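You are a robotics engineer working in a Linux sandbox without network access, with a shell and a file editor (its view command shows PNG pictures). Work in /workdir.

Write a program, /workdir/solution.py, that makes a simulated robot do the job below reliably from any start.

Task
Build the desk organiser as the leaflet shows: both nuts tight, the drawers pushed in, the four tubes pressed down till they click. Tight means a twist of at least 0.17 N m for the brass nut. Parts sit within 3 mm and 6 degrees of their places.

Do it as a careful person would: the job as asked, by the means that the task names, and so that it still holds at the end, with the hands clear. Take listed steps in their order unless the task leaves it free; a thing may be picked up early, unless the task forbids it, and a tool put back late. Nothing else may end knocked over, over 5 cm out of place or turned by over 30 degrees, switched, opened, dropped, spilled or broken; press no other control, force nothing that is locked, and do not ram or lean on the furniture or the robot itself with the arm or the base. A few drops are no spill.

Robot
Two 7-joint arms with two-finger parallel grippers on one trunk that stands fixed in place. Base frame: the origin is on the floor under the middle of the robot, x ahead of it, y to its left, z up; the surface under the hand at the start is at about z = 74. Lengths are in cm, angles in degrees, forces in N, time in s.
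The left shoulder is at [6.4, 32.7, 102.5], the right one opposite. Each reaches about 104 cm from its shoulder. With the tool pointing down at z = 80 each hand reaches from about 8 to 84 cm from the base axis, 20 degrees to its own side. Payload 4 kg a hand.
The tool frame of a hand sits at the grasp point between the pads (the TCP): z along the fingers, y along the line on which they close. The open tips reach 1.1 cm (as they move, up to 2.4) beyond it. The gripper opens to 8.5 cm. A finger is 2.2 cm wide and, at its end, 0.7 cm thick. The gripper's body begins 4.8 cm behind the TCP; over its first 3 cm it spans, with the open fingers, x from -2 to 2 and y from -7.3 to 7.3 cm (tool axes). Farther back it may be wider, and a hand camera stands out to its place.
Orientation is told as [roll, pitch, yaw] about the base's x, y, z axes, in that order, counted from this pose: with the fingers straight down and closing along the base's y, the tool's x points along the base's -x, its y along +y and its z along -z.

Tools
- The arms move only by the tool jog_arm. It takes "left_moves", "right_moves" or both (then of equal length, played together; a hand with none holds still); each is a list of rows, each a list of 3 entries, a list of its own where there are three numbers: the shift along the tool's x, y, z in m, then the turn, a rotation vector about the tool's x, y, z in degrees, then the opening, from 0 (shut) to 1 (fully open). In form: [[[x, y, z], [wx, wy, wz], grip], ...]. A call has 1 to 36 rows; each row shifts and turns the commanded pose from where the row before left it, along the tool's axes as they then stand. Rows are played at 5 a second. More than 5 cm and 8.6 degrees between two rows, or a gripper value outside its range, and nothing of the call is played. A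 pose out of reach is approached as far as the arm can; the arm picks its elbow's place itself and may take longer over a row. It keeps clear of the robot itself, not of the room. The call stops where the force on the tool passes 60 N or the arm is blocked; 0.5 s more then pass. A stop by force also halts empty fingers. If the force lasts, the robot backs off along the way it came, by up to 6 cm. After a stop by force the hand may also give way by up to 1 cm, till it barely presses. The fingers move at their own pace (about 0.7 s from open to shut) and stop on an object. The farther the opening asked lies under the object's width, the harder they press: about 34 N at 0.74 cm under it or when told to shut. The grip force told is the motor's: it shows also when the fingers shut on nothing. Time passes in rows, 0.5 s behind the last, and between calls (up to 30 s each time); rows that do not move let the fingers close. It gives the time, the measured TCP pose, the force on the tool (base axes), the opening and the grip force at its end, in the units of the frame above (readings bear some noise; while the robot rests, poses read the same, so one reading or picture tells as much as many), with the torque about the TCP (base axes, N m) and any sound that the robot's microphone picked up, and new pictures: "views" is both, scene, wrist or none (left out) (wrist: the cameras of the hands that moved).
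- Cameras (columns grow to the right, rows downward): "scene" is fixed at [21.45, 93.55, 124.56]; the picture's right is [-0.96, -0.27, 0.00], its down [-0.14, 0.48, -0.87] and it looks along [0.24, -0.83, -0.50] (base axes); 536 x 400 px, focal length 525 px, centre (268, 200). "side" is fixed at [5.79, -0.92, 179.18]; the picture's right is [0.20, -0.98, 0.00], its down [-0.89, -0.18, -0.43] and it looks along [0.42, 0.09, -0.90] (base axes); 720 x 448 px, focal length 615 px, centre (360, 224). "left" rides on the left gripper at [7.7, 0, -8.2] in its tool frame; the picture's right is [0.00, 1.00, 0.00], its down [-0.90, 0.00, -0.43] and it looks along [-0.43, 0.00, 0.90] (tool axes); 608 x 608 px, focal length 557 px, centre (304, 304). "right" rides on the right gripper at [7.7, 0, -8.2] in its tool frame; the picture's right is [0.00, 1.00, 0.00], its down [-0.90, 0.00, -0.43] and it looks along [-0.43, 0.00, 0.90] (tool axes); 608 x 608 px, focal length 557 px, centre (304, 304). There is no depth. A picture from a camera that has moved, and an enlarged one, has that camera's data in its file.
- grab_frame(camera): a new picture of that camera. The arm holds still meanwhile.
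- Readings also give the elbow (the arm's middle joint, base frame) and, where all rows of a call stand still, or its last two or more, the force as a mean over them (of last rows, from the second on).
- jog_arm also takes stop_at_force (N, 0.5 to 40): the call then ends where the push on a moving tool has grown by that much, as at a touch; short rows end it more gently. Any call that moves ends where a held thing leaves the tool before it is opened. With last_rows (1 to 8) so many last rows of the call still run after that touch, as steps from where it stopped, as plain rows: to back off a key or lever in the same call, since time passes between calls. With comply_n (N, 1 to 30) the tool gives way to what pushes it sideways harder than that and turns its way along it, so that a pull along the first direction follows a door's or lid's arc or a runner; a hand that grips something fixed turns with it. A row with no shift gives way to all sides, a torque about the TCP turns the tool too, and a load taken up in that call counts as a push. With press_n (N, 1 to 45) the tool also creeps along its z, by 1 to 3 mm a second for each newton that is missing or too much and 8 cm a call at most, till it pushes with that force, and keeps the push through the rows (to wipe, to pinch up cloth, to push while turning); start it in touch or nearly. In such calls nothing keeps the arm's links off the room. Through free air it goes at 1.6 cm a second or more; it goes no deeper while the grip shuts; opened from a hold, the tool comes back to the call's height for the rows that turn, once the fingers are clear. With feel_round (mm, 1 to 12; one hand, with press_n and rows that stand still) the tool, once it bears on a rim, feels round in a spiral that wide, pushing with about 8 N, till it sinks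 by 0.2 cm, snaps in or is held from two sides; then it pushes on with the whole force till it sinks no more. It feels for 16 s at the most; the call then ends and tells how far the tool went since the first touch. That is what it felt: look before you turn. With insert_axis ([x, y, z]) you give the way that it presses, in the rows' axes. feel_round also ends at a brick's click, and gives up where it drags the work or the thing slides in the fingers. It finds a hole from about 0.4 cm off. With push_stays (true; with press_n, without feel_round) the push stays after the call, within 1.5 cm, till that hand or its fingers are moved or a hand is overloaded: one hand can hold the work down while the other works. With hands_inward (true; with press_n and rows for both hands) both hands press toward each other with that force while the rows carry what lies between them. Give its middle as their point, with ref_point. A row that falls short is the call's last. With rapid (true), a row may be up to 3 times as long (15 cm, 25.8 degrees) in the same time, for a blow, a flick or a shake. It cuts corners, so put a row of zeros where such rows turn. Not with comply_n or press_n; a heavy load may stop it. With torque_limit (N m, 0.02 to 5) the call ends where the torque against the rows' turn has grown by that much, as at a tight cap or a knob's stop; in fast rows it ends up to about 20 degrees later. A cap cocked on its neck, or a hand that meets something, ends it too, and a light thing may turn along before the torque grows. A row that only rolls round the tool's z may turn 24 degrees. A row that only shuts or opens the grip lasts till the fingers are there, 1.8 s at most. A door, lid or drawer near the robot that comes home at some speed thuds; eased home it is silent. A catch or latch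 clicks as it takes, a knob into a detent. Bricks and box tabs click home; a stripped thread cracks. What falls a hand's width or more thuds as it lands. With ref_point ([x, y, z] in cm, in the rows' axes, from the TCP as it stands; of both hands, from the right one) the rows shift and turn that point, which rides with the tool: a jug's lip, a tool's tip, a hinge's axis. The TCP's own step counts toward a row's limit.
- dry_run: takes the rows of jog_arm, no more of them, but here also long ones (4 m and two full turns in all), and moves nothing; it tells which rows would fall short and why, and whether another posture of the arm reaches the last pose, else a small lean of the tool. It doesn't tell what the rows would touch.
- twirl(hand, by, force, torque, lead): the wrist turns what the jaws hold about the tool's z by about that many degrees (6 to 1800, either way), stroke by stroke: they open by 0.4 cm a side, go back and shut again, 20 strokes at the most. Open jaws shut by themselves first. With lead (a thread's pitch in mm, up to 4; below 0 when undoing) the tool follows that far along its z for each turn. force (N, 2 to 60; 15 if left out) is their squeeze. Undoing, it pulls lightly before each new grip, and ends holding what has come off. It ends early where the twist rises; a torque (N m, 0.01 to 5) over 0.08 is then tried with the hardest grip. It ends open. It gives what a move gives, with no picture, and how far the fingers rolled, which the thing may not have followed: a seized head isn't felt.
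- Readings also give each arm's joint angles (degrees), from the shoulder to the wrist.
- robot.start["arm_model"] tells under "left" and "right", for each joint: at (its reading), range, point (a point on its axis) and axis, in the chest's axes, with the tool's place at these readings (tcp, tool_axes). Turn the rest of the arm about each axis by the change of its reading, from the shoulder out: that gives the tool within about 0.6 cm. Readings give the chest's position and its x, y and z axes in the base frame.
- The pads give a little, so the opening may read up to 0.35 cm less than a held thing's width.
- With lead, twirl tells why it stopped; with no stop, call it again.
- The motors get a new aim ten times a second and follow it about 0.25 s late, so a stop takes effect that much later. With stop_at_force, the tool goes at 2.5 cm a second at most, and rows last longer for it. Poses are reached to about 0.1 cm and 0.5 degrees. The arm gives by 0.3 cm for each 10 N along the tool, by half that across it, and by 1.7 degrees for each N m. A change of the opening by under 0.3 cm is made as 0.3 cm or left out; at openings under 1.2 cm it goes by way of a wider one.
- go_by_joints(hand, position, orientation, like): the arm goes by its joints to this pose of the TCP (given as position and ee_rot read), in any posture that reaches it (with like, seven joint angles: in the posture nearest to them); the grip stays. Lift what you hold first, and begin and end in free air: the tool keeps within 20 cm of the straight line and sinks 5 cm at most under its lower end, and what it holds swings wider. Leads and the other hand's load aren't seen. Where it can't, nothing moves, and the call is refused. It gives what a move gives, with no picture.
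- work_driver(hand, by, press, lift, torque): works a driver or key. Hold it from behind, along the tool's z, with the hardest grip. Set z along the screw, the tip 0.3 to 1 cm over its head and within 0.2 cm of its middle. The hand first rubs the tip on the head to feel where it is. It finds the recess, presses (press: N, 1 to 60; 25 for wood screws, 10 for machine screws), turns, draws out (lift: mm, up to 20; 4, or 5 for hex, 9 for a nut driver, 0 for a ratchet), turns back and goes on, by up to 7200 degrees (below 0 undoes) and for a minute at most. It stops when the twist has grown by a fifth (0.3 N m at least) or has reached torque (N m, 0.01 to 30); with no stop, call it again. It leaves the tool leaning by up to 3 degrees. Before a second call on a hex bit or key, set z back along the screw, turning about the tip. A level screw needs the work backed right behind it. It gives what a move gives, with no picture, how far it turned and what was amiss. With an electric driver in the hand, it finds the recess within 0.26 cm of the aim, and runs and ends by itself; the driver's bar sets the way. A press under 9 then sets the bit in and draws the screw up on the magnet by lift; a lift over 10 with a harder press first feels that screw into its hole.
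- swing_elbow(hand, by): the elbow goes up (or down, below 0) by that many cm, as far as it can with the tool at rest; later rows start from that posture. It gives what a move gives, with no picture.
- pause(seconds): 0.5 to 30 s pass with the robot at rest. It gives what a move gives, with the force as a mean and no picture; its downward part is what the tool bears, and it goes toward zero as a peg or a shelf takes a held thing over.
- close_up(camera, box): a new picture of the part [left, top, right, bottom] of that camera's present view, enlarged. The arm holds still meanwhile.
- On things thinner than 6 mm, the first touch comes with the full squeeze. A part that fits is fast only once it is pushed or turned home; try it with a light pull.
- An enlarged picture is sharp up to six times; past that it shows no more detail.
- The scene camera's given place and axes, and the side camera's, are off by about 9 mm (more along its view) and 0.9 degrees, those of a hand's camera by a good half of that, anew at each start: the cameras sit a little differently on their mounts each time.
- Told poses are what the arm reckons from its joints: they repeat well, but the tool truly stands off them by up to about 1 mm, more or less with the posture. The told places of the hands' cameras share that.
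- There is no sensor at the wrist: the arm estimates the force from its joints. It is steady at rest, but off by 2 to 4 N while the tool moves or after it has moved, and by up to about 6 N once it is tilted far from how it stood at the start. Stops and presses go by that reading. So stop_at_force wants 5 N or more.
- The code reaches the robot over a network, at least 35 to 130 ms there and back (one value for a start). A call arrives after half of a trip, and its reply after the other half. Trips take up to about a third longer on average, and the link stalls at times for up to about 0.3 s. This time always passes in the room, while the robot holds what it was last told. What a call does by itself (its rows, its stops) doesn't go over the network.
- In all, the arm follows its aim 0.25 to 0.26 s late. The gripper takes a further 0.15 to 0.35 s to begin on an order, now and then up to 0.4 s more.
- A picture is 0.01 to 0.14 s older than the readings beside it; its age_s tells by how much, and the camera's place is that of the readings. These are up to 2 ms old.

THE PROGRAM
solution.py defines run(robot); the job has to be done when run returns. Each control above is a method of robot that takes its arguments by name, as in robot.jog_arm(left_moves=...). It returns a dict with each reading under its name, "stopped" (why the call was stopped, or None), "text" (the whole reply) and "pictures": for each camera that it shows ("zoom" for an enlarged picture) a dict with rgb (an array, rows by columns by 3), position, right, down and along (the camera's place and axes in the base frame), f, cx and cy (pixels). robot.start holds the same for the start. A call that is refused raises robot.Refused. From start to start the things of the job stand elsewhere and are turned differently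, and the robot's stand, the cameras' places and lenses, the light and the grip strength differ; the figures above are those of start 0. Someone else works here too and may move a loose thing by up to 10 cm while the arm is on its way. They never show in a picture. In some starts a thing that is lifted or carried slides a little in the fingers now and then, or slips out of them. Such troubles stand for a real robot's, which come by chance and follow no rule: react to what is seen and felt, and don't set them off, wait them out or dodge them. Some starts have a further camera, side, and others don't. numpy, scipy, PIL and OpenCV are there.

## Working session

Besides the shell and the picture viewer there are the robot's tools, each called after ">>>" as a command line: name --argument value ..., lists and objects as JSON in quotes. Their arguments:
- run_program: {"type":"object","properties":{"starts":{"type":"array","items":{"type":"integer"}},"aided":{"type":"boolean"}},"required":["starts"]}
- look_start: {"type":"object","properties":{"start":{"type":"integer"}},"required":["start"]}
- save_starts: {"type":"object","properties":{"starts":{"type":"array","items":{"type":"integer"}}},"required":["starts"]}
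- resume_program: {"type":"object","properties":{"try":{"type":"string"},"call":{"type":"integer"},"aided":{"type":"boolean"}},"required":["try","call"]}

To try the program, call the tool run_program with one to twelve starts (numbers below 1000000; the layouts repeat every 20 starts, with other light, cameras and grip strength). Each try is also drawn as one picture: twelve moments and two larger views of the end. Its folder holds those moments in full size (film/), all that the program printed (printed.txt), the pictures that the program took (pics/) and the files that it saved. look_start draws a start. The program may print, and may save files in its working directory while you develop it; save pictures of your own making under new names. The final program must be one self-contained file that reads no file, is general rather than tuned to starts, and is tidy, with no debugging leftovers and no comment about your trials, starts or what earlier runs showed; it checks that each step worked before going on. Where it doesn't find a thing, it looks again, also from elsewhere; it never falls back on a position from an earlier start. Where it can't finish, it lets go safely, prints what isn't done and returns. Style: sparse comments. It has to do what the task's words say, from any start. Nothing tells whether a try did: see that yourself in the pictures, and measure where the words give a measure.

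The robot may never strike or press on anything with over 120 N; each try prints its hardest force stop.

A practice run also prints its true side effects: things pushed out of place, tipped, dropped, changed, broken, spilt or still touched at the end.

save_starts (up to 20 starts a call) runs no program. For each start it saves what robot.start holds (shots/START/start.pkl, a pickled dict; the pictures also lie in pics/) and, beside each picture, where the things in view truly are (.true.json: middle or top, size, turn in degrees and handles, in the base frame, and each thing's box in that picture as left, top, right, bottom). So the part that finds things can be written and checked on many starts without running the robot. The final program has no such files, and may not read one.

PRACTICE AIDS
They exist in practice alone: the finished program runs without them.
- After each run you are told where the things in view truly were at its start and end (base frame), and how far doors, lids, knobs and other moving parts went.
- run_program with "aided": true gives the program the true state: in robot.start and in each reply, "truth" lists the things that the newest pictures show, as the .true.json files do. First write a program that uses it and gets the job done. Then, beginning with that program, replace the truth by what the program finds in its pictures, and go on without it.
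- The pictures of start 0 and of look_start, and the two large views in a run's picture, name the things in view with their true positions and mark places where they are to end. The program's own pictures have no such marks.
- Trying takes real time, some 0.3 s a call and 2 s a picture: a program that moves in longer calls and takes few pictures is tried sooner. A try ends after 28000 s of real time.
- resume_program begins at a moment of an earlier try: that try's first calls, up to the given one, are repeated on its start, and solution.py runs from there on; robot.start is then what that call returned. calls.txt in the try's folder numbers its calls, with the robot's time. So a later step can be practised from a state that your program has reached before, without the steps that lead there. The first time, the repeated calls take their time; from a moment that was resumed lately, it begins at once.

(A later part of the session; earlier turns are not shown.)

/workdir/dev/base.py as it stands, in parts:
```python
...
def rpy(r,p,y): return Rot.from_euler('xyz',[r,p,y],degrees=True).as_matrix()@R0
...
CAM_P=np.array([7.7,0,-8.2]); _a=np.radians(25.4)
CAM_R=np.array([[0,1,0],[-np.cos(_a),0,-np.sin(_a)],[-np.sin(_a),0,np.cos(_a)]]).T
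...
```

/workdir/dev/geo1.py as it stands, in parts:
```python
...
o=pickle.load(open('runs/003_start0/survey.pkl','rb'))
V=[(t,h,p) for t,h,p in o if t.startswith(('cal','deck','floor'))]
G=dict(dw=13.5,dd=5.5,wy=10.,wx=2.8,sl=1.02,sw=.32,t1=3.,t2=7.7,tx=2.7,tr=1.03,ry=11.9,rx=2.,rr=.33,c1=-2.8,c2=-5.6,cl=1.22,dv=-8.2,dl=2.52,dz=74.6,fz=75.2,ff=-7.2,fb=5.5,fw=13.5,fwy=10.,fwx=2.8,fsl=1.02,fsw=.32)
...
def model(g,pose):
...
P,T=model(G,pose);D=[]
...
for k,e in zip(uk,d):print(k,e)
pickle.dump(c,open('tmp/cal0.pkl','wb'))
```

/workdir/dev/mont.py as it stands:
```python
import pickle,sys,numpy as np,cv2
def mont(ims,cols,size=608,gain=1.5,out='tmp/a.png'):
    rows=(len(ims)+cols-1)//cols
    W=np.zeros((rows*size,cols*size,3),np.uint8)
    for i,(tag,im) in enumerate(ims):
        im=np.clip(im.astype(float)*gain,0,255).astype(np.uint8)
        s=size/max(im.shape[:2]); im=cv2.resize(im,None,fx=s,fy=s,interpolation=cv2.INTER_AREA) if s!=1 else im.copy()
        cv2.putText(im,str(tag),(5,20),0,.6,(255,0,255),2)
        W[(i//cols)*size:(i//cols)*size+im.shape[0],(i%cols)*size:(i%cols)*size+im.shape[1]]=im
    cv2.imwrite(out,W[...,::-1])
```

```bash
cd /workdir; cat > tmp/t.py <<'E'
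import sys; sys.path.insert(0,'dev')
from base import *
import re,json
np.set_printoptions(precision=3,suppress=True,linewidth=200)
def rel(p,R,pic):
    C=np.array([pic['right'],pic['down'],pic['along']]).T
    return np.r_[R.T@(pic['position']-p),Rot.from_matrix(CAM_R.T@R.T@C).as_rotvec(degrees=True)]
for s in range(8):
    st=pickle.load(open(f'shots/{s}/start.pkl','rb'))
    print(s,*[rel(np.array(st[h+'_position']),rpy(*st[h+'_ee_rot']),st['pictures'][h]) for h in('left','right')])
o=pickle.load(open('runs/003_start0/survey.pkl','rb')); o=[x for x in o if not x[0].endswith('z')]
L=[l for l in open('runs/003_start0/printed.txt') if l.startswith('    t=')]
st=pickle.load(open(f'shots/0/start.pkl','rb'))
def fk(m,q):
    R=np.eye(3);t=np.zeros(3)
    for a,pt,d in zip(m['axis'],m['point'],np.array(q)-m['at']):
        Ri=Rot.from_rotvec(np.array(a)*d,degrees=True).as_matrix()
        t=t+R@(pt-Ri@pt);R=R@Ri
    return R@m['tcp']+t+st['chest position'],R@np.array(m['tool_axes']).T
for (t,h,pic),l in list(zip(o,L))[::2]:
    g=lambda k:np.array(eval(re.search(k+r'=(\[.*?\])',l).group(1)))
    p,R=g(' p'),rpy(*g('rot'));pf,Rf=fk(st['arm_model'][h],g('q'))
    print(t,h,rel(p,R,pic),pf-p,Rot.from_matrix(Rf@R.T).as_rotvec(degrees=True))
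E
python3 tmp/t.py
```

```text
0 [ 7.75  -0.046 -8.09  -0.081 -0.077 -0.013] [ 7.69  -0.02  -8.2    0.009 -0.022 -0.059]
1 [ 7.61  -0.01  -8.06  -0.137  0.055 -0.094] [ 7.67   0.023 -8.2   -0.137  0.005 -0.043]
2 [ 7.72  -0.07  -8.07  -0.112 -0.084  0.013] [ 7.67   0.003 -8.2   -0.112 -0.084  0.06 ]
3 [ 7.746  0.067 -8.074 -0.061  0.064  0.088] [ 7.7    0.028 -8.21  -0.056  0.004  0.108]
4 [ 7.746 -0.02  -8.124 -0.107  0.087 -0.052] [ 7.71  -0.022 -8.18  -0.132  0.066  0.002]
5 [ 7.75   0.03  -8.09  -0.13   0.075  0.029] [ 7.686  0.013 -8.203 -0.15   0.036  0.048]
6 [ 7.784  0.01  -8.076 -0.179 -0.03   0.011] [ 7.716 -0.04  -8.233 -0.14   0.039 -0.027]
7 [ 7.63   0.05  -8.06  -0.017  0.004  0.007] [ 7.676  0.01  -8.213  0.027  0.04   0.027]
cal0 left [ 7.713 -0.04  -8.018 -0.085 -0.018  0.006] [-0.001 -0.022  0.006] [ 0.005 -0.078 -0.028]
cal2 left [ 7.71  -0.088 -8.071 -0.045 -0.077  0.035] [ 0.008 -0.051  0.015] [-0.064 -0.062  0.006]
cal4 left [ 7.778 -0.017 -8.05  -0.017 -0.009  0.046] [ 0.018  0.022 -0.058] [0.027 0.01  0.005]
cal6 left [ 7.735 -0.031 -8.009 -0.008 -0.043  0.006] [-0.044 -0.045 -0.   ] [-0.1    0.038 -0.092]
deckL left [ 7.698 -0.109 -8.058 -0.016  0.007  0.015] [-0.009  0.016  0.008] [-0.005  0.023  0.02 ]
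floorL left [ 7.735 -0.078 -8.014 -0.024 -0.024 -0.024] [-0.039  0.024  0.01 ] [ 0.026 -0.004  0.029]
handle left [ 7.639 -0.054 -8.055 -0.15  -0.105 -0.032] [-0.011 -0.063 -0.022] [-0.057  0.057 -0.115]
walltop left [ 7.734 -0.064 -8.044 -0.083 -0.038  0.022] [-0.021 -0.01  -0.025] [-0.093 -0.036 -0.02 ]
wallside left [ 7.729 -0.072 -8.04   0.032 -0.071 -0.071] [-0.04  -0.034 -0.028] [-0.027  0.012 -0.024]
nutside left [ 7.7   -0.099 -8.045 -0.073 -0.02   0.041] [-0.047  0.006 -0.042] [0.008 0.042 0.002]
divider left [ 7.704 -0.09  -8.079 -0.101 -0.06  -0.052] [-0.02  -0.05  -0.012] [-0.096  0.044  0.026]
cal1 right [ 7.676 -0.007 -8.193 -0.05  -0.08  -0.004] [-0.096  0.033 -0.015] [-0.046  0.026  0.05 ]
cal3 right [ 7.709  0.011 -8.218 -0.039  0.096  0.048] [-0.019  0.024 -0.005] [0.066 0.019 0.002]
cal5 right [ 7.69   0.033 -8.21  -0.036 -0.006  0.001] [-0.032 -0.019  0.047] [0.012 0.024 0.021]
drawertop right [ 7.721  0.002 -8.202 -0.039 -0.015  0.012] [0.025 0.032 0.03 ] [ 0.093 -0.11   0.019]
drawerside right [ 7.716 -0.018 -8.224 -0.083  0.045  0.04 ] [ 0.002 -0.01   0.035] [ 0.051 -0.066  0.016]
tubelie2 right [ 7.702  0.005 -8.215 -0.034  0.08   0.035] [-0.019 -0.008  0.014] [-0.002 -0.018  0.017]
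```

```bash
cd /workdir; python3 - <<'E'
s=open('dev/geo1.py').read()
s=s.replace("V=[(t,h,p)","""import re
from base import rpy,CAM_P,CAM_R
L=[l for l in open('runs/003_start0/printed.txt') if l.startswith('    t=')];i=-1
for t,h,p in o:
    if not t.endswith('z'): i+=1
    g=lambda k:np.array(eval(re.search(k+r'=(\\[.*?\\])',L[i]).group(1)))
    C=np.array([p['right'],p['down'],p['along']]).T
    p['position']=g(' p')+C@CAM_R.T@CAM_P
V=[(t,h,p)""").replace("cal0.pkl","cal0b.pkl")
open('tmp/geo2.py','w').write(s)
E
python3 tmp/geo2.py | grep -v right\ 
```

```text
0.1106122567036459
0.09726720061317105
0.09716229492703805
[39.991 10.99   0.031 56.47  10.998  0.036] {'left': array([ 0.124, -0.61 , -0.269, -0.051, -0.374, -0.285]), 'right': array([ 0.157, -0.267,  0.058,  0.029,  0.309, -0.333])} {'dw': 13.5, 'dd': 5.5, 'wy': 9.992, 'wx': 2.796, 'sl': 1.015, 'sw': 0.317, 't1': 2.999, 't2': 7.693, 'tx': 2.695, 'tr': 1.023, 'ry': 11.89, 'rx': 1.998, 'rr': 0.301, 'c1': -2.798, 'c2': -5.596, 'cl': 1.216, 'dv': -8.195, 'dl': 2.514, 'dz': 74.918, 'fz': 75.309, 'ff': -7.2, 'fb': 5.5, 'fw': 13.5, 'fwy': 9.99, 'fwx': 2.793, 'fsl': 1.021, 'fsw': 0.324}
cal0left [ 0.01   0.011 -0.023  0.012  0.009 -0.012]
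cal1left [ 0.008  0.004  0.016  0.005 -0.015  0.042]
cal2left [ 0.005  0.005 -0.023 -0.007  0.014  0.006]
cal3left [ 0.007 -0.     0.001  0.007  0.042  0.025]
cal4left [-0.001 -0.009 -0.006 -0.023 -0.061 -0.03 ]
cal5left [ 0.003 -0.006  0.005 -0.012 -0.022 -0.019]
cal6left [ 0.003 -0.026 -0.001 -0.023 -0.027  0.007]
cal7left [-0.002  0.003 -0.005  0.005  0.041  0.006]
deckLleft [-0.021  0.011  0.017 -0.018  0.002  0.015]
deckRleft [-0.006  0.003 -0.022 -0.015  0.005 -0.01 ]
floorLleft [-0.005 -0.014  0.017  0.042  0.008 -0.007]
floorRleft [-0.006  0.012  0.016  0.064 -0.006 -0.015]
```

```bash
cd /workdir; mkdir -p src; cat > src/a_math.py <<'E'
"""Builds the desk organiser from its leaflet with two arms and their hand cameras."""
import itertools

import cv2
import numpy as np
from scipy.spatial.transform import Rotation

X, Y, Z = np.eye(3)
DOWN = np.diag([-1.0, 1.0, -1.0])


class Trouble(Exception):
    """A step did not work."""


def vec(*values):
    return np.array(values, float)


def norm(v):
    return float(np.linalg.norm(v))


def unit(v):
    return v / (np.linalg.norm(v, axis=-1, keepdims=True) + 1e-12)


def turn(axis, degrees=1.0):
    return cv2.Rodrigues(np.radians(degrees) * np.asarray(axis, float))[0]


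def turn_of(R):
    return Rotation.from_matrix(R).as_rotvec(degrees=True)


def wrap(degrees, period=360.0):
    return (degrees + period / 2) % period - period / 2


def heading(v):
    return float(np.degrees(np.arctan2(v[1], v[0])))


def angle(a, b):
    return float(np.degrees(np.arccos(np.clip(unit(a) @ unit(b), -1, 1))))


class Pose:
    """A rigid frame: place p (cm) and axes R."""

    def __init__(self, p=(0, 0, 0), R=None):
        self.p = np.array(p, float)
        self.R = np.eye(3) if R is None else np.array(R, float)

    def __matmul__(self, other):
        if isinstance(other, Pose):
            return Pose(self.R @ other.p + self.p, self.R @ other.R)
        return np.asarray(other, float) @ self.R.T + self.p

    @property
    def inv(self):
        return Pose(-self.R.T @ self.p, self.R.T)

    @property
    def yaw(self):
        return heading(self.R[:, 0])

    @property
    def tilt(self):
        return angle(self.R[:, 2], Z)

    def shifted(self, by):
        return Pose(self.p + by, self.R)

    def up(self, by):
        return self.shifted(by * Z)

    def at_height(self, z):
        return self.up(z - self.p[2])

    def along(self, by):
        return self.shifted(by * self.R[:, 2])

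    def nudged(self, d):
        """Shifted (cm) and turned (degrees) along its own axes."""
        return self @ Pose(d[:3], turn(d[3:]))

    def offset(self, other):
        d = self.inv @ other
        return np.r_[d.p, turn_of(d.R)]

    def gap(self, other):
        d = self.offset(other)
        return norm(d[:3]), norm(d[3:])


def flat(x, y, z, yaw=0.0):
    return Pose((x, y, z), turn(Z, yaw))


def tool_pose(p, yaw=0.0, pitch=0.0):
    return Pose(p, turn(Z, yaw) @ turn(Y, pitch) @ DOWN)


def between(a, b, laps=0, step=4.5, degrees=8.0):
    """Even steps from a to b; laps adds whole turns about the vertical."""
    quat = Rotation.from_matrix(b.R @ a.R.T).as_quat()
    spin = wrap(2 * np.degrees(np.arctan2(quat[2], quat[3]))) + 360 * laps
    lean = turn_of(turn(Z, -spin) @ b.R @ a.R.T)
    n = int(np.ceil(max(norm(b.p - a.p) / step, np.hypot(spin, norm(lean)) / degrees, 1e-6)))
    return [Pose(a.p + t * (b.p - a.p), turn(Z, t * spin) @ turn(lean, t) @ a.R)
            for t in np.arange(1, n + 1) / n]


def through(poses, **limits):
    return [p for a, b in zip(poses, poses[1:]) for p in between(a, b, **limits)]
E
cat > src/b_arm.py <<'E'


class Arm:
    """Kinematics of one arm, from the model that the robot gives."""

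    def __init__(self, model, chest):
        self.zero = np.array(model["at"], float)
        self.low, self.high = np.array(model["range"], float).T
        self.points = chest @ np.array(model["point"], float)
        self.axes = unit(np.array(model["axis"], float) @ chest.R.T)
        self.tool = chest @ Pose(model["tcp"], Rotation.from_matrix(np.array(model["tool_axes"]).T).as_matrix())

    def forward(self, q):
        R, t = np.eye(3), np.zeros(3)
        points, axes = np.empty((7, 3)), np.empty((7, 3))
        for i, (point, axis, d) in enumerate(zip(self.points, self.axes, q - self.zero)):
            points[i], axes[i] = R @ point + t, R @ axis
            R = R @ turn(axis, d)
            t = points[i] - R @ point
        return Pose(R @ self.tool.p + t, R @ self.tool.R), points, axes

    def margin(self, q):
        room = np.minimum(q - self.low, self.high - q)
        return float(min(room.min(), room[3] if q[3] > 70 else room[3] - 14))

    def solve(self, q, goal, rounds=8, relax=2.0):
        """Joint angles near q that reach the goal, drifting off the limits; None if there are none."""
        q = np.array(q, float)
        for k in range(rounds):
            pose, points, axes = self.forward(q)
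            error = np.r_[(goal.p - pose.p) / 30, cv2.Rodrigues(goal.R @ pose.R.T)[0].ravel()]
            size = norm(error)
            if size < 2e-3 and k:
                return q
            J = np.vstack([np.cross(axes, pose.p - points).T / 30, axes.T])
            push = (np.exp((self.low - q) / 15) - np.exp((q - self.high) / 15)) * 4
            push[1] -= np.sign(q[1]) * np.clip((abs(q[1]) - 55) / 60, 0, 1)
            push = np.radians(np.clip(push, -1, 1) * relax) * (k < rounds - 4 and (k == 0 or size > 0.02))
            free = np.ones(7)
            for _ in range(3):
                A = J * free
                inverse = A.T @ np.linalg.inv(A @ A.T + 1e-4 * np.eye(6))
                dq = np.degrees(push * free + inverse @ (error * min(1, 0.5 / (size + 1e-9)) - A @ push))
                stuck = ((q <= self.low) & (dq < 0)) | ((q >= self.high) & (dq > 0))
                if not stuck.any():
                    break
                free[stuck] = 0
            q = np.clip(q + dq * min(1, 30 / (abs(dq).max() + 1e-9)), self.low, self.high)
        return None

    def follow(self, q, poses):
        """The end posture and the least room to a joint limit along the poses; room is negative if they can't be followed."""
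        room = 90.0
        for pose in poses:
            nxt = self.solve(q, pose)
            if nxt is None or abs(nxt - q).max() > 35 or self.forward(nxt)[1][3][2] < ELBOW_FLOOR:
                return q, -1.0
            q = nxt
            room = min(room, self.margin(q))
        return q, room

    def postures(self, goal):
        """Different joint solutions for a pose, with the elbow up."""
        bearing = np.sign(self.axes[0][2]) * heading(goal.p - self.points[1])
        found = []
        for swing, flip, wrist, roll in itertools.product((0, -55, 55), (1, -1), (1, -1), (-90, 90)):
            q = vec(bearing - swing * 0.6, 35, swing, 85, -swing * 0.4, 75, roll)
            if flip < 0:
                q[:3] = q[0] + 180, -q[1], q[2] + 180
            if wrist < 0:
                q[4:6] = q[4] + 180, -q[5]
            q = self.solve(np.clip(wrap(q), self.low + 3, self.high - 3), goal, rounds=30, relax=4.0)
            if q is not None and all(abs(q - other).max() > 20 for other in found):
                found.append(q)
        return [q for q in found if self.forward(q)[1][3][2] > ELBOW_FLOOR + 8]


ELBOW_FLOOR = 100.0
E
cat > tmp/t.py <<'E'
exec(open('src/a_math.py').read()+open('src/b_arm.py').read())
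import pickle,time
np.set_printoptions(precision=1,suppress=True,linewidth=200)
st=pickle.load(open('shots/0/start.pkl','rb'))
ch=Pose(st['chest position'],np.array(st['chest axes']).T)
for h in('left','right'):
    a=Arm(st['arm_model'][h],ch);s=1 if h=='left' else -1
    for g in[tool_pose([55,s*10,82]),tool_pose([55,s*45,82]),tool_pose([50,-s*0,95],s*-90,-64)]:
        t=time.time();P=a.postures(g);print(h,g.p,time.time()-t)
        for q in P:print('  ',q,round(a.margin(q)),a.forward(q)[1][3])
    t=time.time();print(a.follow(a.zero,between(a.tool,tool_pose([68,s*50,82]))),time.time()-t)
E
python3 tmp/t.py
```

```text
left [55. 10. 82.] 0.17019438743591309
   [  50.1   51.1   46.1   85.1  -39.8   61.1 -175. ] 0 [ 27.7   8.1 128.5]
   [ 16.   45.9 -15.9  83.4  14.3  52.7 144.1] 31 [ 35.1  25.2 131.9]
   [  13.    46.8  -21.4   83.3 -160.7  -53.5  -39.7] 14 [ 35.8  26.7 131.5]
   [-134.   -51.1 -136.7   82.9  -37.6   61.  -174.9] 0 [ 27.7   8.1 128.5]
   [-154.3  -44.5 -174.4   83.9   -5.    51.8  161.4] 1 [ 31.8  18.5 132.4]
   [ -8.2  72.3 -80.7  82.3  71.1  83.6 108.4] 33 [ 45.3  39.8 115.9]
   [  3.5  51.7 -40.3  82.8  36.3  58.9 128. ] 47 [ 38.7  31.7 128.9]
   [   1.8   53.1  -44.1   82.8 -140.2  -60.4  -54.4] 35 [ 39.3  32.7 128.1]
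   [ 40.3  46.3  26.8  84.6 -23.5  54.7 173.1] 2 [ 29.7  13.7 131.3]
   [-174.9  -48.2  148.8   84.8   28.1   54.9  135.8] 0 [ 36.8  28.5 130.8]
   [-174.6  -48.1  149.2   84.8 -152.2  -54.8  -44. ] 0 [ 36.8  28.4 130.8]
   [-162.   -44.7  172.1   84.3    7.1   51.5  152. ] 3 [ 33.5  22.2 132.4]
   [ 28.1  44.5   5.4  84.   -4.8  51.8 158.7] 16 [ 32.3  19.6 132.5]
   [ 33.1  44.8  13.9  84.2 167.6 -52.5 -15.5] 7 [ 31.2  17.2 132.2]
   [ 54.5  55.1  56.3  85.2 131.8 -66.1  10.6] 43 [ 26.9   5.1 126.1]
left [55. 45. 82.] 0.14303827285766602
   [  -2.4   41.4   18.5   92.7  -16.3   48.5 -152.5] 22 [ 33.9  34.7 133.9]
   [-29.9  44.1 -26.5  91.5  23.9  50.2 174.4] 1 [ 30.9  48.  132.9]
   [ -32.7   45.4  -31.7   91.4 -151.4  -51.5   -9.4] 24 [ 30.6  49.6 132.3]
   [ -19.2   41.2   -8.7   92.  -172.3  -47.3    7.4] 3 [ 31.9  42.6 134.2]
   [ 175.   -41.8 -161.4   91.8  -16.4   49.1 -149.9] 0 [ 34.2  33.7 133.7]
   [-42.6  52.9 -52.   90.9  46.5  60.  157.2] 18 [ 29.9  56.1 128.3]
   [ -43.4   53.8  -54.    91.  -131.7  -61.1  -24.2] 43 [ 29.8  56.7 127.7]
   [  11.8   46.5   43.3   93.3  -37.2   55.5 -135.5] 40 [ 36.3  27.4 131.1]
   [  26.    68.7   84.5   93.9  -69.    83.4 -114.3] 34 [ 41.9  16.7 117.1]
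   [ 13.7  47.8  46.9  93.4 139.9 -57.   46.7] 35 [ 36.7  26.3 130.4]
   [ 174.9  -41.8 -161.6   91.8  163.8  -49.    29.9] 0 [ 34.2  33.7 133.7]
left [50.  0. 95.] 0.14193296432495117
   [-10.2  43.2 -25.3 106.  -70.   50.2 -41.8] 39 [ 34.   38.6 133.4]
   [-24.8  52.6 -50.9 105.4 -49.7  33.5 -55.9] 40 [ 35.7  47.6 128.4]
   [ -33.6   70.5  -77.2  105.1 -169.1  -23.4   71.5] 6 [ 38.3  55.7 117.1]
   [-170.6  -40.  -171.4  106.6  -80.4   71.6  -36. ] 4 [ 32.4  26.8 134.6]
   [-164.4  -40.8 -162.3  106.2   96.9  -77.   144.3] 11 [ 32.1  23.9 134.2]
   [ 15.2  40.1  12.7 107.  -84.   72.4 -36.1] 38 [ 32.4  26.4 134.6]
   [ 31.3  44.4  37.5 107.6 -91.4  88.1 -35.6] 29 [ 31.7  18.1 132.3]
   [ 16.6  40.3  14.7 107.   95.4 -73.6 143.9] 31 [ 32.3  25.7 134.5]
   [-149.   -46.7 -137.8  105.7  -91.2   93.1  -35.7] 24 [ 31.6  15.7 131. ]
(array([139.5, -75.8, 101.7,  57.4,  71.8,  88.1, 164.9]), 10.111099509454306) 0.01230168342590332
right [ 55. -10.  82.] 0.12848448753356934
   [  50.1   51.    46.1   85.2  -39.8   61.  -175. ] 0 [ 27.7  -8.2 128.6]
   [ 16.1  45.8 -15.7  83.5  14.1  52.6 144.2] 31 [ 35.  -25.2 131.9]
   [  13.1   46.7  -21.2   83.4 -160.9  -53.5  -39.7] 14 [ 35.8 -26.6 131.5]
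   [-134.   -51.1 -136.6   83.   -37.7   61.  -174.8] 0 [ 27.7  -8.1 128.5]
   [-154.3  -44.5 -174.4   83.9   -5.    51.8  161.4] 1 [ 31.8 -18.5 132.4]
   [ -8.3  72.3 -80.7  82.3  71.1  83.6 108.4] 33 [ 45.3 -39.8 115.9]
   [  3.5  51.6 -40.1  82.9  36.2  58.8 128.1] 47 [ 38.7 -31.7 128.9]
   [   1.9   53.   -44.    82.9 -140.3  -60.3  -54.4] 35 [ 39.3 -32.6 128.2]
   [ 40.3  46.3  26.8  84.7 -23.6  54.7 173.1] 2 [ 29.7 -13.7 131.3]
   [-174.9  -48.1  148.9   84.9   28.1   54.9  135.8] 0 [ 36.8 -28.5 130.8]
   [-174.6  -48.   149.3   84.9 -152.2  -54.8  -44. ] 0 [ 36.8 -28.3 130.8]
   [-162.   -44.7  172.2   84.3    7.    51.5  152. ] 3 [ 33.5 -22.2 132.5]
   [ 28.2  44.4   5.5  84.1  -4.9  51.7 158.8] 16 [ 32.3 -19.5 132.5]
   [ 33.2  44.8  14.2  84.3 167.4 -52.5 -15.4] 8 [ 31.2 -17.2 132.2]
   [ 54.6  55.1  56.5  85.2 131.6 -66.2  10.7] 43 [ 26.9  -5.1 126.1]
right [ 55. -45.  82.] 0.17447853088378906
   [  -1.7   41.5   19.7   92.8  -17.3   48.7 -151.7] 23 [ 34.  -34.4 133.8]
   [-29.8  44.  -26.3  91.5  23.6  50.1 174.5] 0 [ 30.9 -47.9 132.9]
   [ -32.6   45.3  -31.5   91.5 -151.7  -51.4   -9.3] 23 [ 30.6 -49.5 132.3]
   [ -19.1   41.2   -8.5   92.  -172.4  -47.3    7.5] 3 [ 31.9 -42.6 134.2]
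   [ 174.9  -41.8 -161.3   91.9  -16.4   49.  -149.8] 0 [ 34.3 -33.7 133.7]
   [ -14.5   40.7   -0.9   92.2    0.8   47.  -166.7] 8 [ 32.4 -40.4 134.4]
   [-42.6  52.7 -51.8  91.   46.3  59.8 157.3] 18 [ 29.9 -56.  128.3]
   [ -43.4   53.7  -53.9   91.  -131.9  -60.9  -24.1] 43 [ 29.9 -56.7 127.8]
   [  11.9   46.6   43.6   93.4  -37.4   55.5 -135.3] 40 [ 36.4 -27.3 131.1]
   [  26.    68.8   84.5   94.   -69.1   83.5 -114.3] 34 [ 41.9 -16.7 117.1]
   [ 13.8  47.8  47.2  93.4 139.7 -57.1  46.9] 35 [ 36.8 -26.2 130.4]
   [ 174.9  -41.8 -161.5   91.9  163.7  -49.    29.9] 0 [ 34.2 -33.7 133.7]
right [50.  0. 95.] 0.19990944862365723
   [-10.1  43.1 -25.1 106.1 -70.2  50.2 -41.7] 39 [ 34.  -38.6 133.4]
   [-24.9  52.6 -51.  105.5 -49.8  33.5 -55.8] 40 [ 35.7 -47.6 128.4]
   [ -33.6   70.5  -77.2  105.2 -169.2  -23.3   71.5] 6 [ 38.3 -55.7 117.1]
   [-170.6  -39.9 -171.4  106.6  -80.4   71.6  -36. ] 4 [ 32.4 -26.8 134.7]
   [-164.4  -40.8 -162.2  106.2   96.8  -77.1  144.3] 11 [ 32.2 -23.8 134.2]
   [ 15.2  40.1  12.8 107.1 -84.1  72.4 -36.1] 38 [ 32.4 -26.4 134.6]
   [ 31.2  44.3  37.5 107.7 -91.4  88.  -35.5] 29 [ 31.7 -18.2 132.3]
   [ 16.6  40.2  14.8 107.   95.4 -73.6 143.9] 31 [ 32.3 -25.7 134.5]
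   [-149.   -46.7 -137.8  105.8  -91.3   93.1  -35.7] 24 [ 31.6 -15.7 131. ]
(array([-31.3,  64.1, -44. ,  54.8,  40.6,  74. , 175. ]), 0.0) 0.02242255210876465
```

```bash
cd /workdir; cat > src/c_hand.py <<'E'
FULL_OPENING = 8.5
SAFE = 98.0
_LEAN = np.radians(25.4)
CAMERA = Pose((7.7, 0, -8.2), np.array([[0, 1, 0], [-np.cos(_LEAN), 0, -np.sin(_LEAN)],
                                         [-np.sin(_LEAN), 0, np.cos(_LEAN)]]).T)


def view_pose(target, distance, yaw=0.0, pitch=0.0):
    """The tool pose from which the hand's camera looks at the target."""
    R = tool_pose((0, 0, 0), yaw, pitch).R
    return Pose(target - R @ (distance * CAMERA.R[:, 2] + CAMERA.p), R)


class Hand:
    """One arm with its gripper; keeps the commanded pose, since the rows are steps from it."""

    def __init__(self, robot, side):
        self.robot, self.side = robot, side
        self.sign = 1 if side == "left" else -1
        start = robot.start
        self.arm = Arm(start["arm_model"][side], Pose(start["chest position"], np.array(start["chest axes"]).T))
        self.read(start)
        self.aim = self.pose
        self.opening = self.width if self.finger_force < 3 else 0.0
        self.mount = CAMERA

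    def read(self, reply):
        def get(key):
            return np.array(reply[f"{self.side}_{key}"], float)

        self.reply = reply
        self.pose = Pose(get("position"), Rotation.from_euler("xyz", get("ee_rot"), degrees=True).as_matrix() @ DOWN)
        self.q, self.force, self.torque = get("joint angles"), get("force"), get("ft_torque")
        self.width, self.finger_force = float(get("width")), float(get("finger_force"))
        return reply

    def call(self, control, **arguments):
        """A control that moves the hand by itself."""
        reply = self.read(getattr(self.robot, control)(hand=self.side, **arguments))
        self.aim = self.pose
        return reply

    def rows(self, poses):
        grip = float(np.clip(self.opening / FULL_OPENING, 0, 1))
        steps = [a.offset(b) for a, b in zip([self.aim] + poses, poses)]
        return [[(d[:3] / 100).tolist(), d[3:].tolist(), grip] for d in steps]

    def play(self, poses, **options):
        """Plays the poses as rows; tells whether they ran without a stop."""
        for i in range(0, len(poses), 36):
            part = poses[i:i + 36]
            reply = self.read(self.robot.jog_arm(**{self.side + "_moves": self.rows(part)}, **options))
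            shift, twist = self.pose.gap(part[-1])
            loose = reply["stopped"] or shift > 1.0 or twist > 3.0 or "press_n" in options or "comply_n" in options
            self.aim = self.pose if loose else part[-1]
            if reply["stopped"]:
                return False
            if shift > 1.0 and i + 36 < len(poses):
                return False
        return True

    def move(self, *goals, step=4.5, **options):
        return self.play(through([self.aim, *goals], step=step), **options)

    def settle(self, goal, shift=0.08, twist=0.3):
        """In free air: corrects what is left between the measured pose and the goal."""
        for _ in range(3):
            d = self.pose.gap(goal)
            if d[0] < shift and d[1] < twist:
                break
            self.aim = self.pose
            self.play(between(self.aim, goal.nudged([0, 0, -0.5, 0, 0, 1.5])) + [goal, goal])
        d = self.pose.gap(goal)
        self.aim = goal if d[0] < 0.2 and d[1] < 0.7 else self.pose

    def set_opening(self, opening):
        self.opening = opening
        self.play([self.aim])

    def reaches(self, poses):
        few = poses[::-1][::len(poses) // 34 + 1][::-1]
        try:
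            return "fall short" not in self.robot.dry_run(**{self.side + "_moves": self.rows(few)})["text"]
        except self.robot.Refused:
            return True

    def routes(self, start, goal, safe):
        lift, over = (p.at_height(max(p.p[2], safe)) for p in (start, goal))
        for laps in (0, 1, -1):
            across = between(lift, over, laps)
            if laps == 0 or len(across) <= 42:
                yield between(start, lift)[:-1] + [lift] + across + between(over, goal)

    def best_postures(self, goal, then):
        """Postures at the goal from which the later poses can be followed, best first."""
        later = through([goal, *then], step=6, degrees=12)
        scored = []
        for q in self.arm.postures(goal):
            room = min(self.arm.follow(q, later)[1], self.arm.margin(q))
            outward = self.sign * self.arm.forward(q)[1][3][1]
            if room >= 0:
                scored.append((min(room, 30) + 0.5 * min(outward, 35) - 0.02 * abs(q - self.q).max(), room, q))
        return [s[1:] for s in sorted(scored, key=lambda s: -s[0])]

    def go(self, goal, then=(), safe=SAFE):
        """Travels to the goal above the work, in a posture that also reaches the poses after it."""
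        later = through([goal, *then], step=6, degrees=12)
        routes = [(self.arm.follow(self.q, route + later)[1], route) for route in self.routes(self.aim, goal, safe)]
        for need in (6, 0):
            for room, route in routes:
                if room >= need and self.reaches(route + later):
                    return self.arrive(route, goal)
            over = goal.at_height(max(goal.p[2], safe + 6))
            for room, q in [p for p in self.best_postures(over, [goal, *then]) if p[0] >= need][:4]:
                if self.change_posture(over, q) and self.reaches(between(over, goal) + later):
                    return self.arrive(between(self.aim, goal), goal)
            routes = [(self.arm.follow(self.q, route + later)[1], route) for route in self.routes(self.aim, goal, safe)]
        raise Trouble(f"the {self.side} hand does not reach {np.round(goal.p)}")

    def change_posture(self, goal, q):
        self.move(self.aim.at_height(max(self.aim.p[2], goal.p[2])))
        rpy = Rotation.from_matrix(goal.R @ DOWN).as_euler("xyz", degrees=True)
        try:
            self.call("go_by_joints", position=goal.p.tolist(), orientation=rpy.tolist(), like=q.tolist())
        except self.robot.Refused:
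            return False
        return self.pose.gap(goal)[0] < 2

    def arrive(self, route, goal):
        if not self.play(route + [goal]) or self.pose.gap(goal)[0] > 1.0 or self.pose.gap(goal)[1] > 3.0:
            raise Trouble(f"the {self.side} hand was stopped on its way")
        self.settle(goal, 0.15, 0.6)
E
cat > dev/dbg.py <<'E'


import pickle
np.set_printoptions(precision=2, suppress=True, linewidth=200)
def brief(h):
    r=h.reply;s=h.side
    extra=[l for l in r['text'].split('\n') if not l.startswith(('t:','left_','right_','chest','left joints','right joints'))]
    return f"t={r['t']} p={h.pose.p} err={h.aim.offset(h.pose)} F={h.force} w={h.width} gf={h.finger_force} q={np.round(h.q)} {r['stopped']} {extra}"
SHOTS=[]
def shot(h,tag,zoom=1,target=None):
    if zoom==1: p=h.robot.grab_frame(camera=h.side)['pictures'][h.side]
    else:
        z=304/zoom;u=np.array([304.,304])
        if target is not None:
            q=(h.pose@h.mount).inv@target;u=np.clip(u+557.3*q[:2]/q[2],z,608-z)
        p=h.robot.close_up(camera=h.side,box=[u[0]-z,u[1]-z,u[0]+z,u[1]+z])['pictures']['zoom']
    SHOTS.append((tag,h.side,p,{k:v for k,v in h.reply.items() if k!='pictures'}))
def dump(): pickle.dump(SHOTS,open('survey.pkl','wb'))
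E
cat src/a_math.py src/b_arm.py src/c_hand.py dev/dbg.py > solution.py; cat >> solution.py <<'E'
def run(robot):
    try: main(robot)
    finally: dump()
def main(robot):
    L,R=Hand(robot,'left'),Hand(robot,'right')
    show=tool_pose([50,12,100])
    side=view_pose(vec(50,12,97),26,90,-64.6)
    R.go(side); print('R',brief(R))
    def present(A,B,tag,zoom,show,low=3):
        for yaw in(0,90):
            g=Pose(show.p,turn(Z,yaw*A.sign)@show.R); A.go(g); print(tag,brief(A)); B.read(A.reply)
            shot(B,f'{tag}{yaw}',zoom,show.p-low*Z)
            if yaw==0: shot(A,tag+'own')
    for w in(8.5,3,0):
        L.set_opening(w); present(L,R,f'grip{w}',1,show)
    for tag,p,yaw,op,zoom,low in[('wall',[57.5,37.8,79.7],-5,2.5,2,2),('cheek',[46.5,43.4,80.5],-5,2.5,3,3),('divider',[56.9,31.3,83],-5,2.5,2,4),('reel',[44.7,34.5,80],-5,4,3.5,3),('nut',[39.2,38.5,78.2],0,4,6,2),('deck',[40,11,81.5],0,3,1,4)]:
        g=tool_pose(p,yaw); L.set_opening(op); L.go(g.up(8),[g]); L.move(g); print('at',brief(L)); L.set_opening(0); print('shut',brief(L)); shot(L,tag+'grip')
        L.move(g.up(2),step=1); print('lift',brief(L))
        if tag=='deck':
            L.go(show); R.read(L.reply); shot(R,'deck0',1); shot(L,'deckown')
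        else: present(L,R,tag,zoom,show,low)
        L.go(g.up(2),[g]); L.move(g,step=.5,stop_at_force=8); print('back',brief(L)); L.set_opening(op); L.move(g.up(8))
    L.go(tool_pose([45,45,105]))
    g=tool_pose([58,-8.1,84]); R.set_opening(4.5); R.go(g.up(6),[g]); R.move(g); R.set_opening(0); print('tube',brief(R)); R.move(g.up(2),step=1); print('lift',brief(R))
    show=tool_pose([50,-2,100]); R.go(show)
    L.go(view_pose(vec(50,-2,95),26,-90,-64.6)); R.read(L.reply); shot(L,'tube',2); shot(L,'tubez',5,vec(50,-2,91)); shot(R,'tubeown')
E
```

```text
(no output)
```

>>> run_program --starts '[0]'

```text
start 0: the program ran to its end; ended at 233 s after 225 calls; force stops 0; side effects: og blue is still touched; picture: runs/005_start0/film.png
truly, at the start (base frame, cm): organiser floor middle [55.6, 11.0, 77.6], turned -90.0 degrees; handled deck middle [40.0, 11.0, 77.9], turned -90.0 degrees; side wall middle [58.4, 46.8, 77.4], turned -95.0 degrees; side wall middle [57.9, 42.3, 77.4], turned -95.0 degrees; side wall middle [57.5, 37.8, 77.4], turned -95.0 degrees; little drawer middle [43.4, -11.0, 77.2], turned -88.0 degrees; little drawer middle [37.8, -25.2, 77.2], turned -9.0 degrees; forked cheek middle [46.9, 47.8, 77.1], turned -95.0 degrees; forked cheek middle [46.5, 43.4, 77.1], turned -95.0 degrees; tape reel middle [44.7, 34.5, 76.9], turned -95.0 degrees; note divider middle [56.9, 31.3, 78.6], turned -95.0 degrees; brass nut middle [40.9, 50.7, 76.0], turned -67.0 degrees; brass nut middle [39.2, 38.5, 76.0], turned -10.0 degrees; pencil tube middle [58.5, -19.3, 79.4], turned 92.0 degrees; pencil tube middle [58.0, -8.1, 79.4], turned 92.0 degrees; pencil tube middle [53.6, -33.9, 75.5], turned 149.0 degrees
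truly, at the end (base frame, cm): organiser floor middle [55.6, 11.0, 77.6], turned -90.0 degrees; handled deck middle [40.0, 11.0, 77.9], turned -90.0 degrees; side wall middle [58.4, 46.8, 77.4], turned -95.0 degrees; side wall middle [57.9, 42.3, 77.4], turned -95.0 degrees; side wall middle [57.5, 37.8, 77.4], turned -95.0 degrees; little drawer middle [43.4, -11.0, 77.2], turned -88.0 degrees; little drawer middle [37.8, -25.2, 77.2], turned -9.0 degrees; forked cheek middle [46.9, 47.8, 77.1], turned -95.0 degrees; forked cheek middle [46.6, 43.4, 77.1], turned -95.0 degrees; tape reel middle [44.7, 34.5, 76.9], turned -95.0 degrees; note divider middle [57.0, 31.3, 78.6], turned -95.0 degrees; brass nut middle [40.9, 50.7, 76.0], turned -67.0 degrees; brass nut middle [39.2, 38.4, 76.0], turned -9.0 degrees; pencil tube middle [58.5, -19.3, 79.4], turned 92.0 degrees; pencil tube middle [50.0, -2.0, 95.4], turned 92.0 degrees; pencil tube middle [53.6, -33.9, 75.5], turned 149.0 degrees
 0.2 ] F=[ 1.6 -0.4 -2.2] w=1.87 gf=33.9 q=[130. -56. 105. 117.  63.  63. 129.] None []
reel t=135.9 p=[ 49.97  12.06 100.02] err=[ 0.03  0.06 -0.02  0.    0.    0.3 ] F=[-1.3 -1.3 -2.1] w=1.87 gf=33.9 q=[165. -45. 104.  82.  44.  86. 120.] None []
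reel t=145.0 p=[50.03 11.96 99.94] err=[ 0.04 -0.03  0.06  0.2   0.1   0.2 ] F=[ 1.   0.2 -0.7] w=1.87 gf=33.9 q=[170. -36. 123.  82.  30.  78.  42.] None []
back t=156.3 p=[44.76 34.52 80.03] err=[-0.06  0.03 -0.03 -0.1  -0.    0.1 ] F=[ 0.2  0.9 -0.4] w=1.87 gf=33.9 q=[131. -59. 106. 118.  68.  64. 126.] None []
at t=163.0 p=[39.24 38.42 78.25] err=[-0.04 -0.08 -0.05  0.3   0.2  -0.  ] F=[-0.3 -0.8 -1. ] w=4.0 gf=0.0 q=[122. -59. 107. 128.  72.  59. 120.] None []
shut t=164.4 p=[39.23 38.47 78.23] err=[-0.03 -0.03 -0.03  0.3   0.1  -0.  ] F=[-0.6 -0.6 -0.8] w=2.48 gf=33.7 q=[122. -59. 107. 128.  72.  59. 120.] None []
lift t=165.5 p=[39.21 38.43 80.27] err=[-0.01 -0.07 -0.07  0.3   0.1  -0.1 ] F=[ 0.6 -1.3 -3. ] w=2.48 gf=33.5 q=[121. -57. 104. 127.  68.  61. 122.] None []
nut t=168.8 p=[ 50.05  12.02 100.13] err=[-0.05  0.02 -0.13  0.3   0.1  -0.  ] F=[-0.5  0.5 -1.7] w=2.48 gf=34.6 q=[165. -45. 103.  82.  44.  86. 120.] None []
nut t=177.8 p=[ 50.    12.02 100.01] err=[-0.02  0.   -0.01 -0.1   0.1   0.4 ] F=[ 0.  -1.9 -1.2] w=2.48 gf=33.9 q=[171. -35. 125.  82.  29.  78.  43.] None []
back t=193.4 p=[39.23 38.46 78.24] err=[-0.03 -0.04 -0.04  0.1  -0.1  -0.3 ] F=[ 0.6  0.  -2.6] w=2.48 gf=33.8 q=[ 41.  74.  94. 128. -75.  83. -93.] None []
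at t=200.9 p=[40.09 10.93 81.61] err=[-0.09 -0.07 -0.11  0.1  -0.1  -0.3 ] F=[ 0.2  0.8 -0.9] w=2.95 gf=0.1 q=[  80.   75.   98.  114.  -73.   91. -145.] None []
shut t=202.3 p=[40.06 10.96 81.57] err=[-0.06 -0.04 -0.07  0.1  -0.2  -0.3 ] F=[ 0.   1.2 -0.3] w=0.61 gf=33.2 q=[  80.   75.   98.  114.  -73.   91. -145.] None []
lift t=203.4 p=[40.06 10.96 83.61] err=[-0.06 -0.04 -0.11  0.1  -0.2  -0.3 ] F=[-0.4 -0.2 -4.2] w=0.61 gf=33.0 q=[  80.   73.  100.  113.  -71.   92. -146.] None []
back t=211.3 p=[40.04 11.   81.58] err=[-0.04  0.   -0.08  0.1  -0.2   0.1 ] F=[ 0.9  0.1 -1.8] w=0.61 gf=32.9 q=[  80.   74.   97.  114.  -73.   90. -145.] None []
tube t=224.8 p=[57.94 -8.1  83.98] err=[ 0.06  0.    0.02 -0.    0.2   0.1 ] F=[-1.   0.2 -0.9] w=2.88 gf=33.9 q=[   7.   53.  -39.   73. -146.  -65.  -48.] None []
lift t=225.8 p=[57.93 -8.06 85.95] err=[ 0.07  0.04  0.05 -0.    0.2   0.1 ] F=[-0.1 -0.6 -1.9] w=2.88 gf=33.6 q=[   7.   52.  -39.   72. -147.  -67.  -48.] None []
```

```bash
cd /workdir; head -38 runs/005_start0/printed.txt | sed -E 's/ +/ /g' | cut -c1-210
```

```text
R t=10.8 p=[ 49.97 -3.26 100.44] err=[-0.01 0.03 0.03 0.28 -0.3 0.09] F=[ 0.6 0.5 -3.4] w=8.53 gf=0.0 q=[ -39. 81. -98. 104. -136. -38. 40.] None []
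grip8.5 t=14.0 p=[ 50. 12.02 100. ] err=[ 0. 0.02 0. 0. 0. -0.1 ] F=[ 0.4 -0.2 -0.7] w=8.53 gf=0.0 q=[164. -51. 94. 82. 50. 91. 115.] None []
grip8.5 t=17.9 p=[ 50.05 12. 100.02] err=[ 0. -0.05 -0.02 -0.1 -0.1 0.1 ] F=[ 0.7 -0.2 -0.4] w=8.53 gf=0.0 q=[168. -39. 115. 82. 35. 81. 37.] None []
grip3 t=23.2 p=[50.01 12.02 99.99] err=[-0.01 0.02 0.01 0.2 -0.1 0. ] F=[ 2.5 0.5 -0.5] w=2.99 gf=0.0 q=[164. -50. 95. 82. 50. 91. 115.] None []
grip3 t=27.2 p=[ 50.02 11.99 100.09] err=[ 0.01 -0.02 -0.09 0. 0. 0.1 ] F=[-0.4 -0.3 -0.6] w=2.99 gf=0.0 q=[168. -39. 116. 82. 35. 81. 38.] None []
grip0 t=32.4 p=[ 50. 11.95 100.05] err=[ 0. -0.05 -0.05 0. 0. 0.2 ] F=[ 0.4 -0.3 -1. ] w=0.0 gf=25.8 q=[164. -51. 94. 82. 51. 92. 115.] None []
grip0 t=36.4 p=[ 50.03 11.99 100.05] err=[ 0.01 -0.03 -0.05 -0. 0.1 0.1 ] F=[ 0.7 0.2 -2.1] w=0.0 gf=26.1 q=[168. -39. 116. 82. 35. 81. 38.] None []
at t=42.9 p=[57.52 37.69 79.69] err=[-0.03 -0.11 0.01 -0.1 -0. 0.3 ] F=[ 0.3 -0.5 -1. ] w=2.48 gf=0.0 q=[136. -71. 102. 92. 71. 78. 141.] None []
shut t=44.3 p=[57.51 37.72 79.69] err=[-0.02 -0.08 0.01 -0.1 -0. 0.2 ] F=[ 0.3 -0.2 -0.9] w=0.61 gf=32.2 q=[136. -71. 102. 92. 71. 78. 141.] None []
lift t=45.4 p=[57.51 37.82 81.72] err=[-0.01 0.02 -0.02 -0.1 -0. 0.2 ] F=[-0.3 -0.9 -0.6] w=0.61 gf=32.2 q=[136. -70. 101. 91. 70. 80. 142.] None []
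wall t=48.5 p=[ 49.94 11.96 100.02] err=[ 0.06 -0.04 -0.02 0.1 0.1 -0.1 ] F=[ 1.1 0. -0.8] w=0.61 gf=32.2 q=[164. -50. 96. 82. 49. 90. 116.] None []
wall t=52.5 p=[49.99 12.02 99.97] err=[-0.02 0.01 0.03 -0.1 0.1 0.4 ] F=[ 0.4 -0.2 -0.8] w=0.61 gf=32.8 q=[169. -38. 118. 82. 33. 80. 39.] None []
back t=58.4 p=[57.52 37.78 79.7 ] err=[-0.02 -0.02 0. 0.1 0. 0.1 ] F=[-0.8 -1.4 1.5] w=0.61 gf=32.2 q=[136. -70. 104. 92. 70. 76. 142.] None []
at t=65.4 p=[46.49 43.37 80.37] err=[ 0.01 -0.03 0.13 0.1 0.1 0.1 ] F=[ 1.7 -0.3 -0.6] w=2.48 gf=0.0 q=[120. -66. 100. 112. 70. 72. 139.] None []
shut t=66.6 p=[46.5 43.38 80.39] err=[-0. -0.02 0.11 0.1 0. 0.1 ] F=[ 1.7 -0.2 -0.4] w=0.61 gf=32.6 q=[120. -66. 100. 112. 70. 72. 139.] None []
lift t=67.7 p=[46.54 43.41 82.39] err=[-0.04 0.01 0.11 0.1 0. 0.1 ] F=[ 0.9 -1.4 -1. ] w=0.61 gf=32.8 q=[119. -64. 98. 111. 68. 74. 140.] None []
cheek t=71.2 p=[49.95 12.02 99.91] err=[ 0.05 0.02 0.09 -0. 0.1 0.1 ] F=[ 1.2 0.2 -0.4] w=0.61 gf=33.2 q=[164. -47. 100. 82. 46. 88. 118.] None []
cheek t=79.2 p=[49.96 12.03 99.97] err=[-0.03 0.04 0.03 0.3 -0.1 0.2 ] F=[-0.6 -0.9 -1.2] w=0.61 gf=32.6 q=[170. -36. 122. 82. 31. 78. 41.] None []
back t=89.0 p=[46.58 43.44 80.37] err=[-0.08 0.05 0.13 0.1 0.1 0.1 ] F=[0.3 0.1 0.1] w=0.61 gf=32.7 q=[120. -63. 103. 112. 68. 69. 140.] None []
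at t=95.7 p=[56.89 31.19 82.87] err=[ 0. -0.11 0.13 0. 0. 0.1 ] F=[ 0.5 0.2 -0.4] w=2.48 gf=0.1 q=[144. -64. 106. 92. 63. 74. 137.] None []
shut t=97.1 p=[56.85 31.31 82.98] err=[0.05 0.01 0.02 0. 0. 0.1 ] F=[ 0.1 -0.7 -0.4] w=0.61 gf=32.2 q=[143. -64. 106. 92. 63. 75. 137.] None []
lift t=98.3 p=[56.87 31.29 84.99] err=[ 0.03 -0.01 0.01 0. 0. 0.1 ] F=[-0.9 0.2 -1.4] w=0.61 gf=32.6 q=[143. -62. 105. 91. 61. 76. 138.] None []
divider t=102.2 p=[ 50.09 12.01 100.04] err=[-0.09 0.01 -0.04 -0.4 0.2 -0.2 ] F=[-1.5 1.3 -2. ] w=0.61 gf=32.4 q=[165. -46. 101. 82. 45. 88. 119.] None []
divider t=111.2 p=[49.97 12.01 99.99] err=[-0.01 0.03 0.01 -0.1 0.1 -0.1 ] F=[ 0. 1. -2.2] w=0.61 gf=32.4 q=[170. -36. 123. 82. 30. 78. 42.] None []
back t=122.0 p=[56.92 31.33 83. ] err=[-0.02 0.03 0. -0.1 -0.2 0.2 ] F=[-0.7 0.8 -0.3] w=0.61 gf=32.4 q=[144. -62. 108. 92. 62. 73. 138.] None []
at t=130.5 p=[44.77 34.54 80.01] err=[-0.07 0.05 -0.01 0.1 0.1 0.2 ] F=[ 1.2 -0.8 -0.2] w=4.0 gf=0.1 q=[132. -58. 108. 118. 66. 61. 127.] None []
shut t=131.7 p=[44.77 34.54 80.04] err=[-0.07 0.05 -0.04 0.1 0.1 0.2 ] F=[ 1.2 -0.9 0.2] w=1.87 gf=33.8 q=[132. -58. 108. 118. 66. 61. 127.] None []
lift t=132.8 p=[44.8 34.56 82.04] err=[-0.09 0.07 -0.04 0.1 0. 0.2 ] F=[ 1.6 -0.4 -2.2] w=1.87 gf=33.9 q=[130. -56. 105. 117. 63. 63. 129.] None []
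reel t=135.9 p=[ 49.97 12.06 100.02] err=[ 0.03 0.06 -0.02 0. 0. 0.3 ] F=[-1.3 -1.3 -2.1] w=1.87 gf=33.9 q=[165. -45. 104. 82. 44. 86. 120.] None []
reel t=145.0 p=[50.03 11.96 99.94] err=[ 0.04 -0.03 0.06 0.2 0.1 0.2 ] F=[ 1. 0.2 -0.7] w=1.87 gf=33.9 q=[170. -36. 123. 82. 30. 78. 42.] None []
back t=156.3 p=[44.76 34.52 80.03] err=[-0.06 0.03 -0.03 -0.1 -0. 0.1 ] F=[ 0.2 0.9 -0.4] w=1.87 gf=33.9 q=[131. -59. 106. 118. 68. 64. 126.] None []
at t=163.0 p=[39.24 38.42 78.25] err=[-0.04 -0.08 -0.05 0.3 0.2 -0. ] F=[-0.3 -0.8 -1. ] w=4.0 gf=0.0 q=[122. -59. 107. 128. 72. 59. 120.] None []
shut t=164.4 p=[39.23 38.47 78.23] err=[-0.03 -0.03 -0.03 0.3 0.1 -0. ] F=[-0.6 -0.6 -0.8] w=2.48 gf=33.7 q=[122. -59. 107. 128. 72. 59. 120.] None []
lift t=165.5 p=[39.21 38.43 80.27] err=[-0.01 -0.07 -0.07 0.3 0.1 -0.1 ] F=[ 0.6 -1.3 -3. ] w=2.48 gf=33.5 q=[121. -57. 104. 127. 68. 61. 122.] None []
nut t=168.8 p=[ 50.05 12.02 100.13] err=[-0.05 0.02 -0.13 0.3 0.1 -0. ] F=[-0.5 0.5 -1.7] w=2.48 gf=34.6 q=[165. -45. 103. 82. 44. 86. 120.] None []
nut t=177.8 p=[ 50. 12.02 100.01] err=[-0.02 0. -0.01 -0.1 0.1 0.4 ] F=[ 0. -1.9 -1.2] w=2.48 gf=33.9 q=[171. -35. 125. 82. 29. 78. 43.] None []
back t=193.4 p=[39.23 38.46 78.24] err=[-0.03 -0.04 -0.04 0.1 -0.1 -0.3 ] F=[ 0.6 0. -2.6] w=2.48 gf=33.8 q=[ 41. 74. 94. 128. -75. 83. -93.] None []
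at t=200.9 p=[40.09 10.93 81.61] err=[-0.09 -0.07 -0.11 0.1 -0.1 -0.3 ] F=[ 0.2 0.8 -0.9] w=2.95 gf=0.1 q=[ 80. 75. 98. 114. -73. 91. -145.] None []
```

```bash
cd /workdir; python3 -c "
import sys; sys.path.insert(0,'dev')
from mont import *
o=pickle.load(open('runs/005_start0/survey.pkl','rb'))
d={t:p for t,h,p,r in o}
mont([(t,d[t]['rgb']) for t in ['wall0','wall90','cheek0','cheek90','divider0','reel0','reel90','nut0','tubez']],3,gain=1.5)
mont([(t,d[t]['rgb']) for t in ['grip8.50','grip8.590','grip390','grip090','wallown','cheekown','dividerown','reelown','nutown','deckown','tubeown','tube']],4,size=456,gain=1.5,out='tmp/b.png')
"
```

```text
(no output)
```

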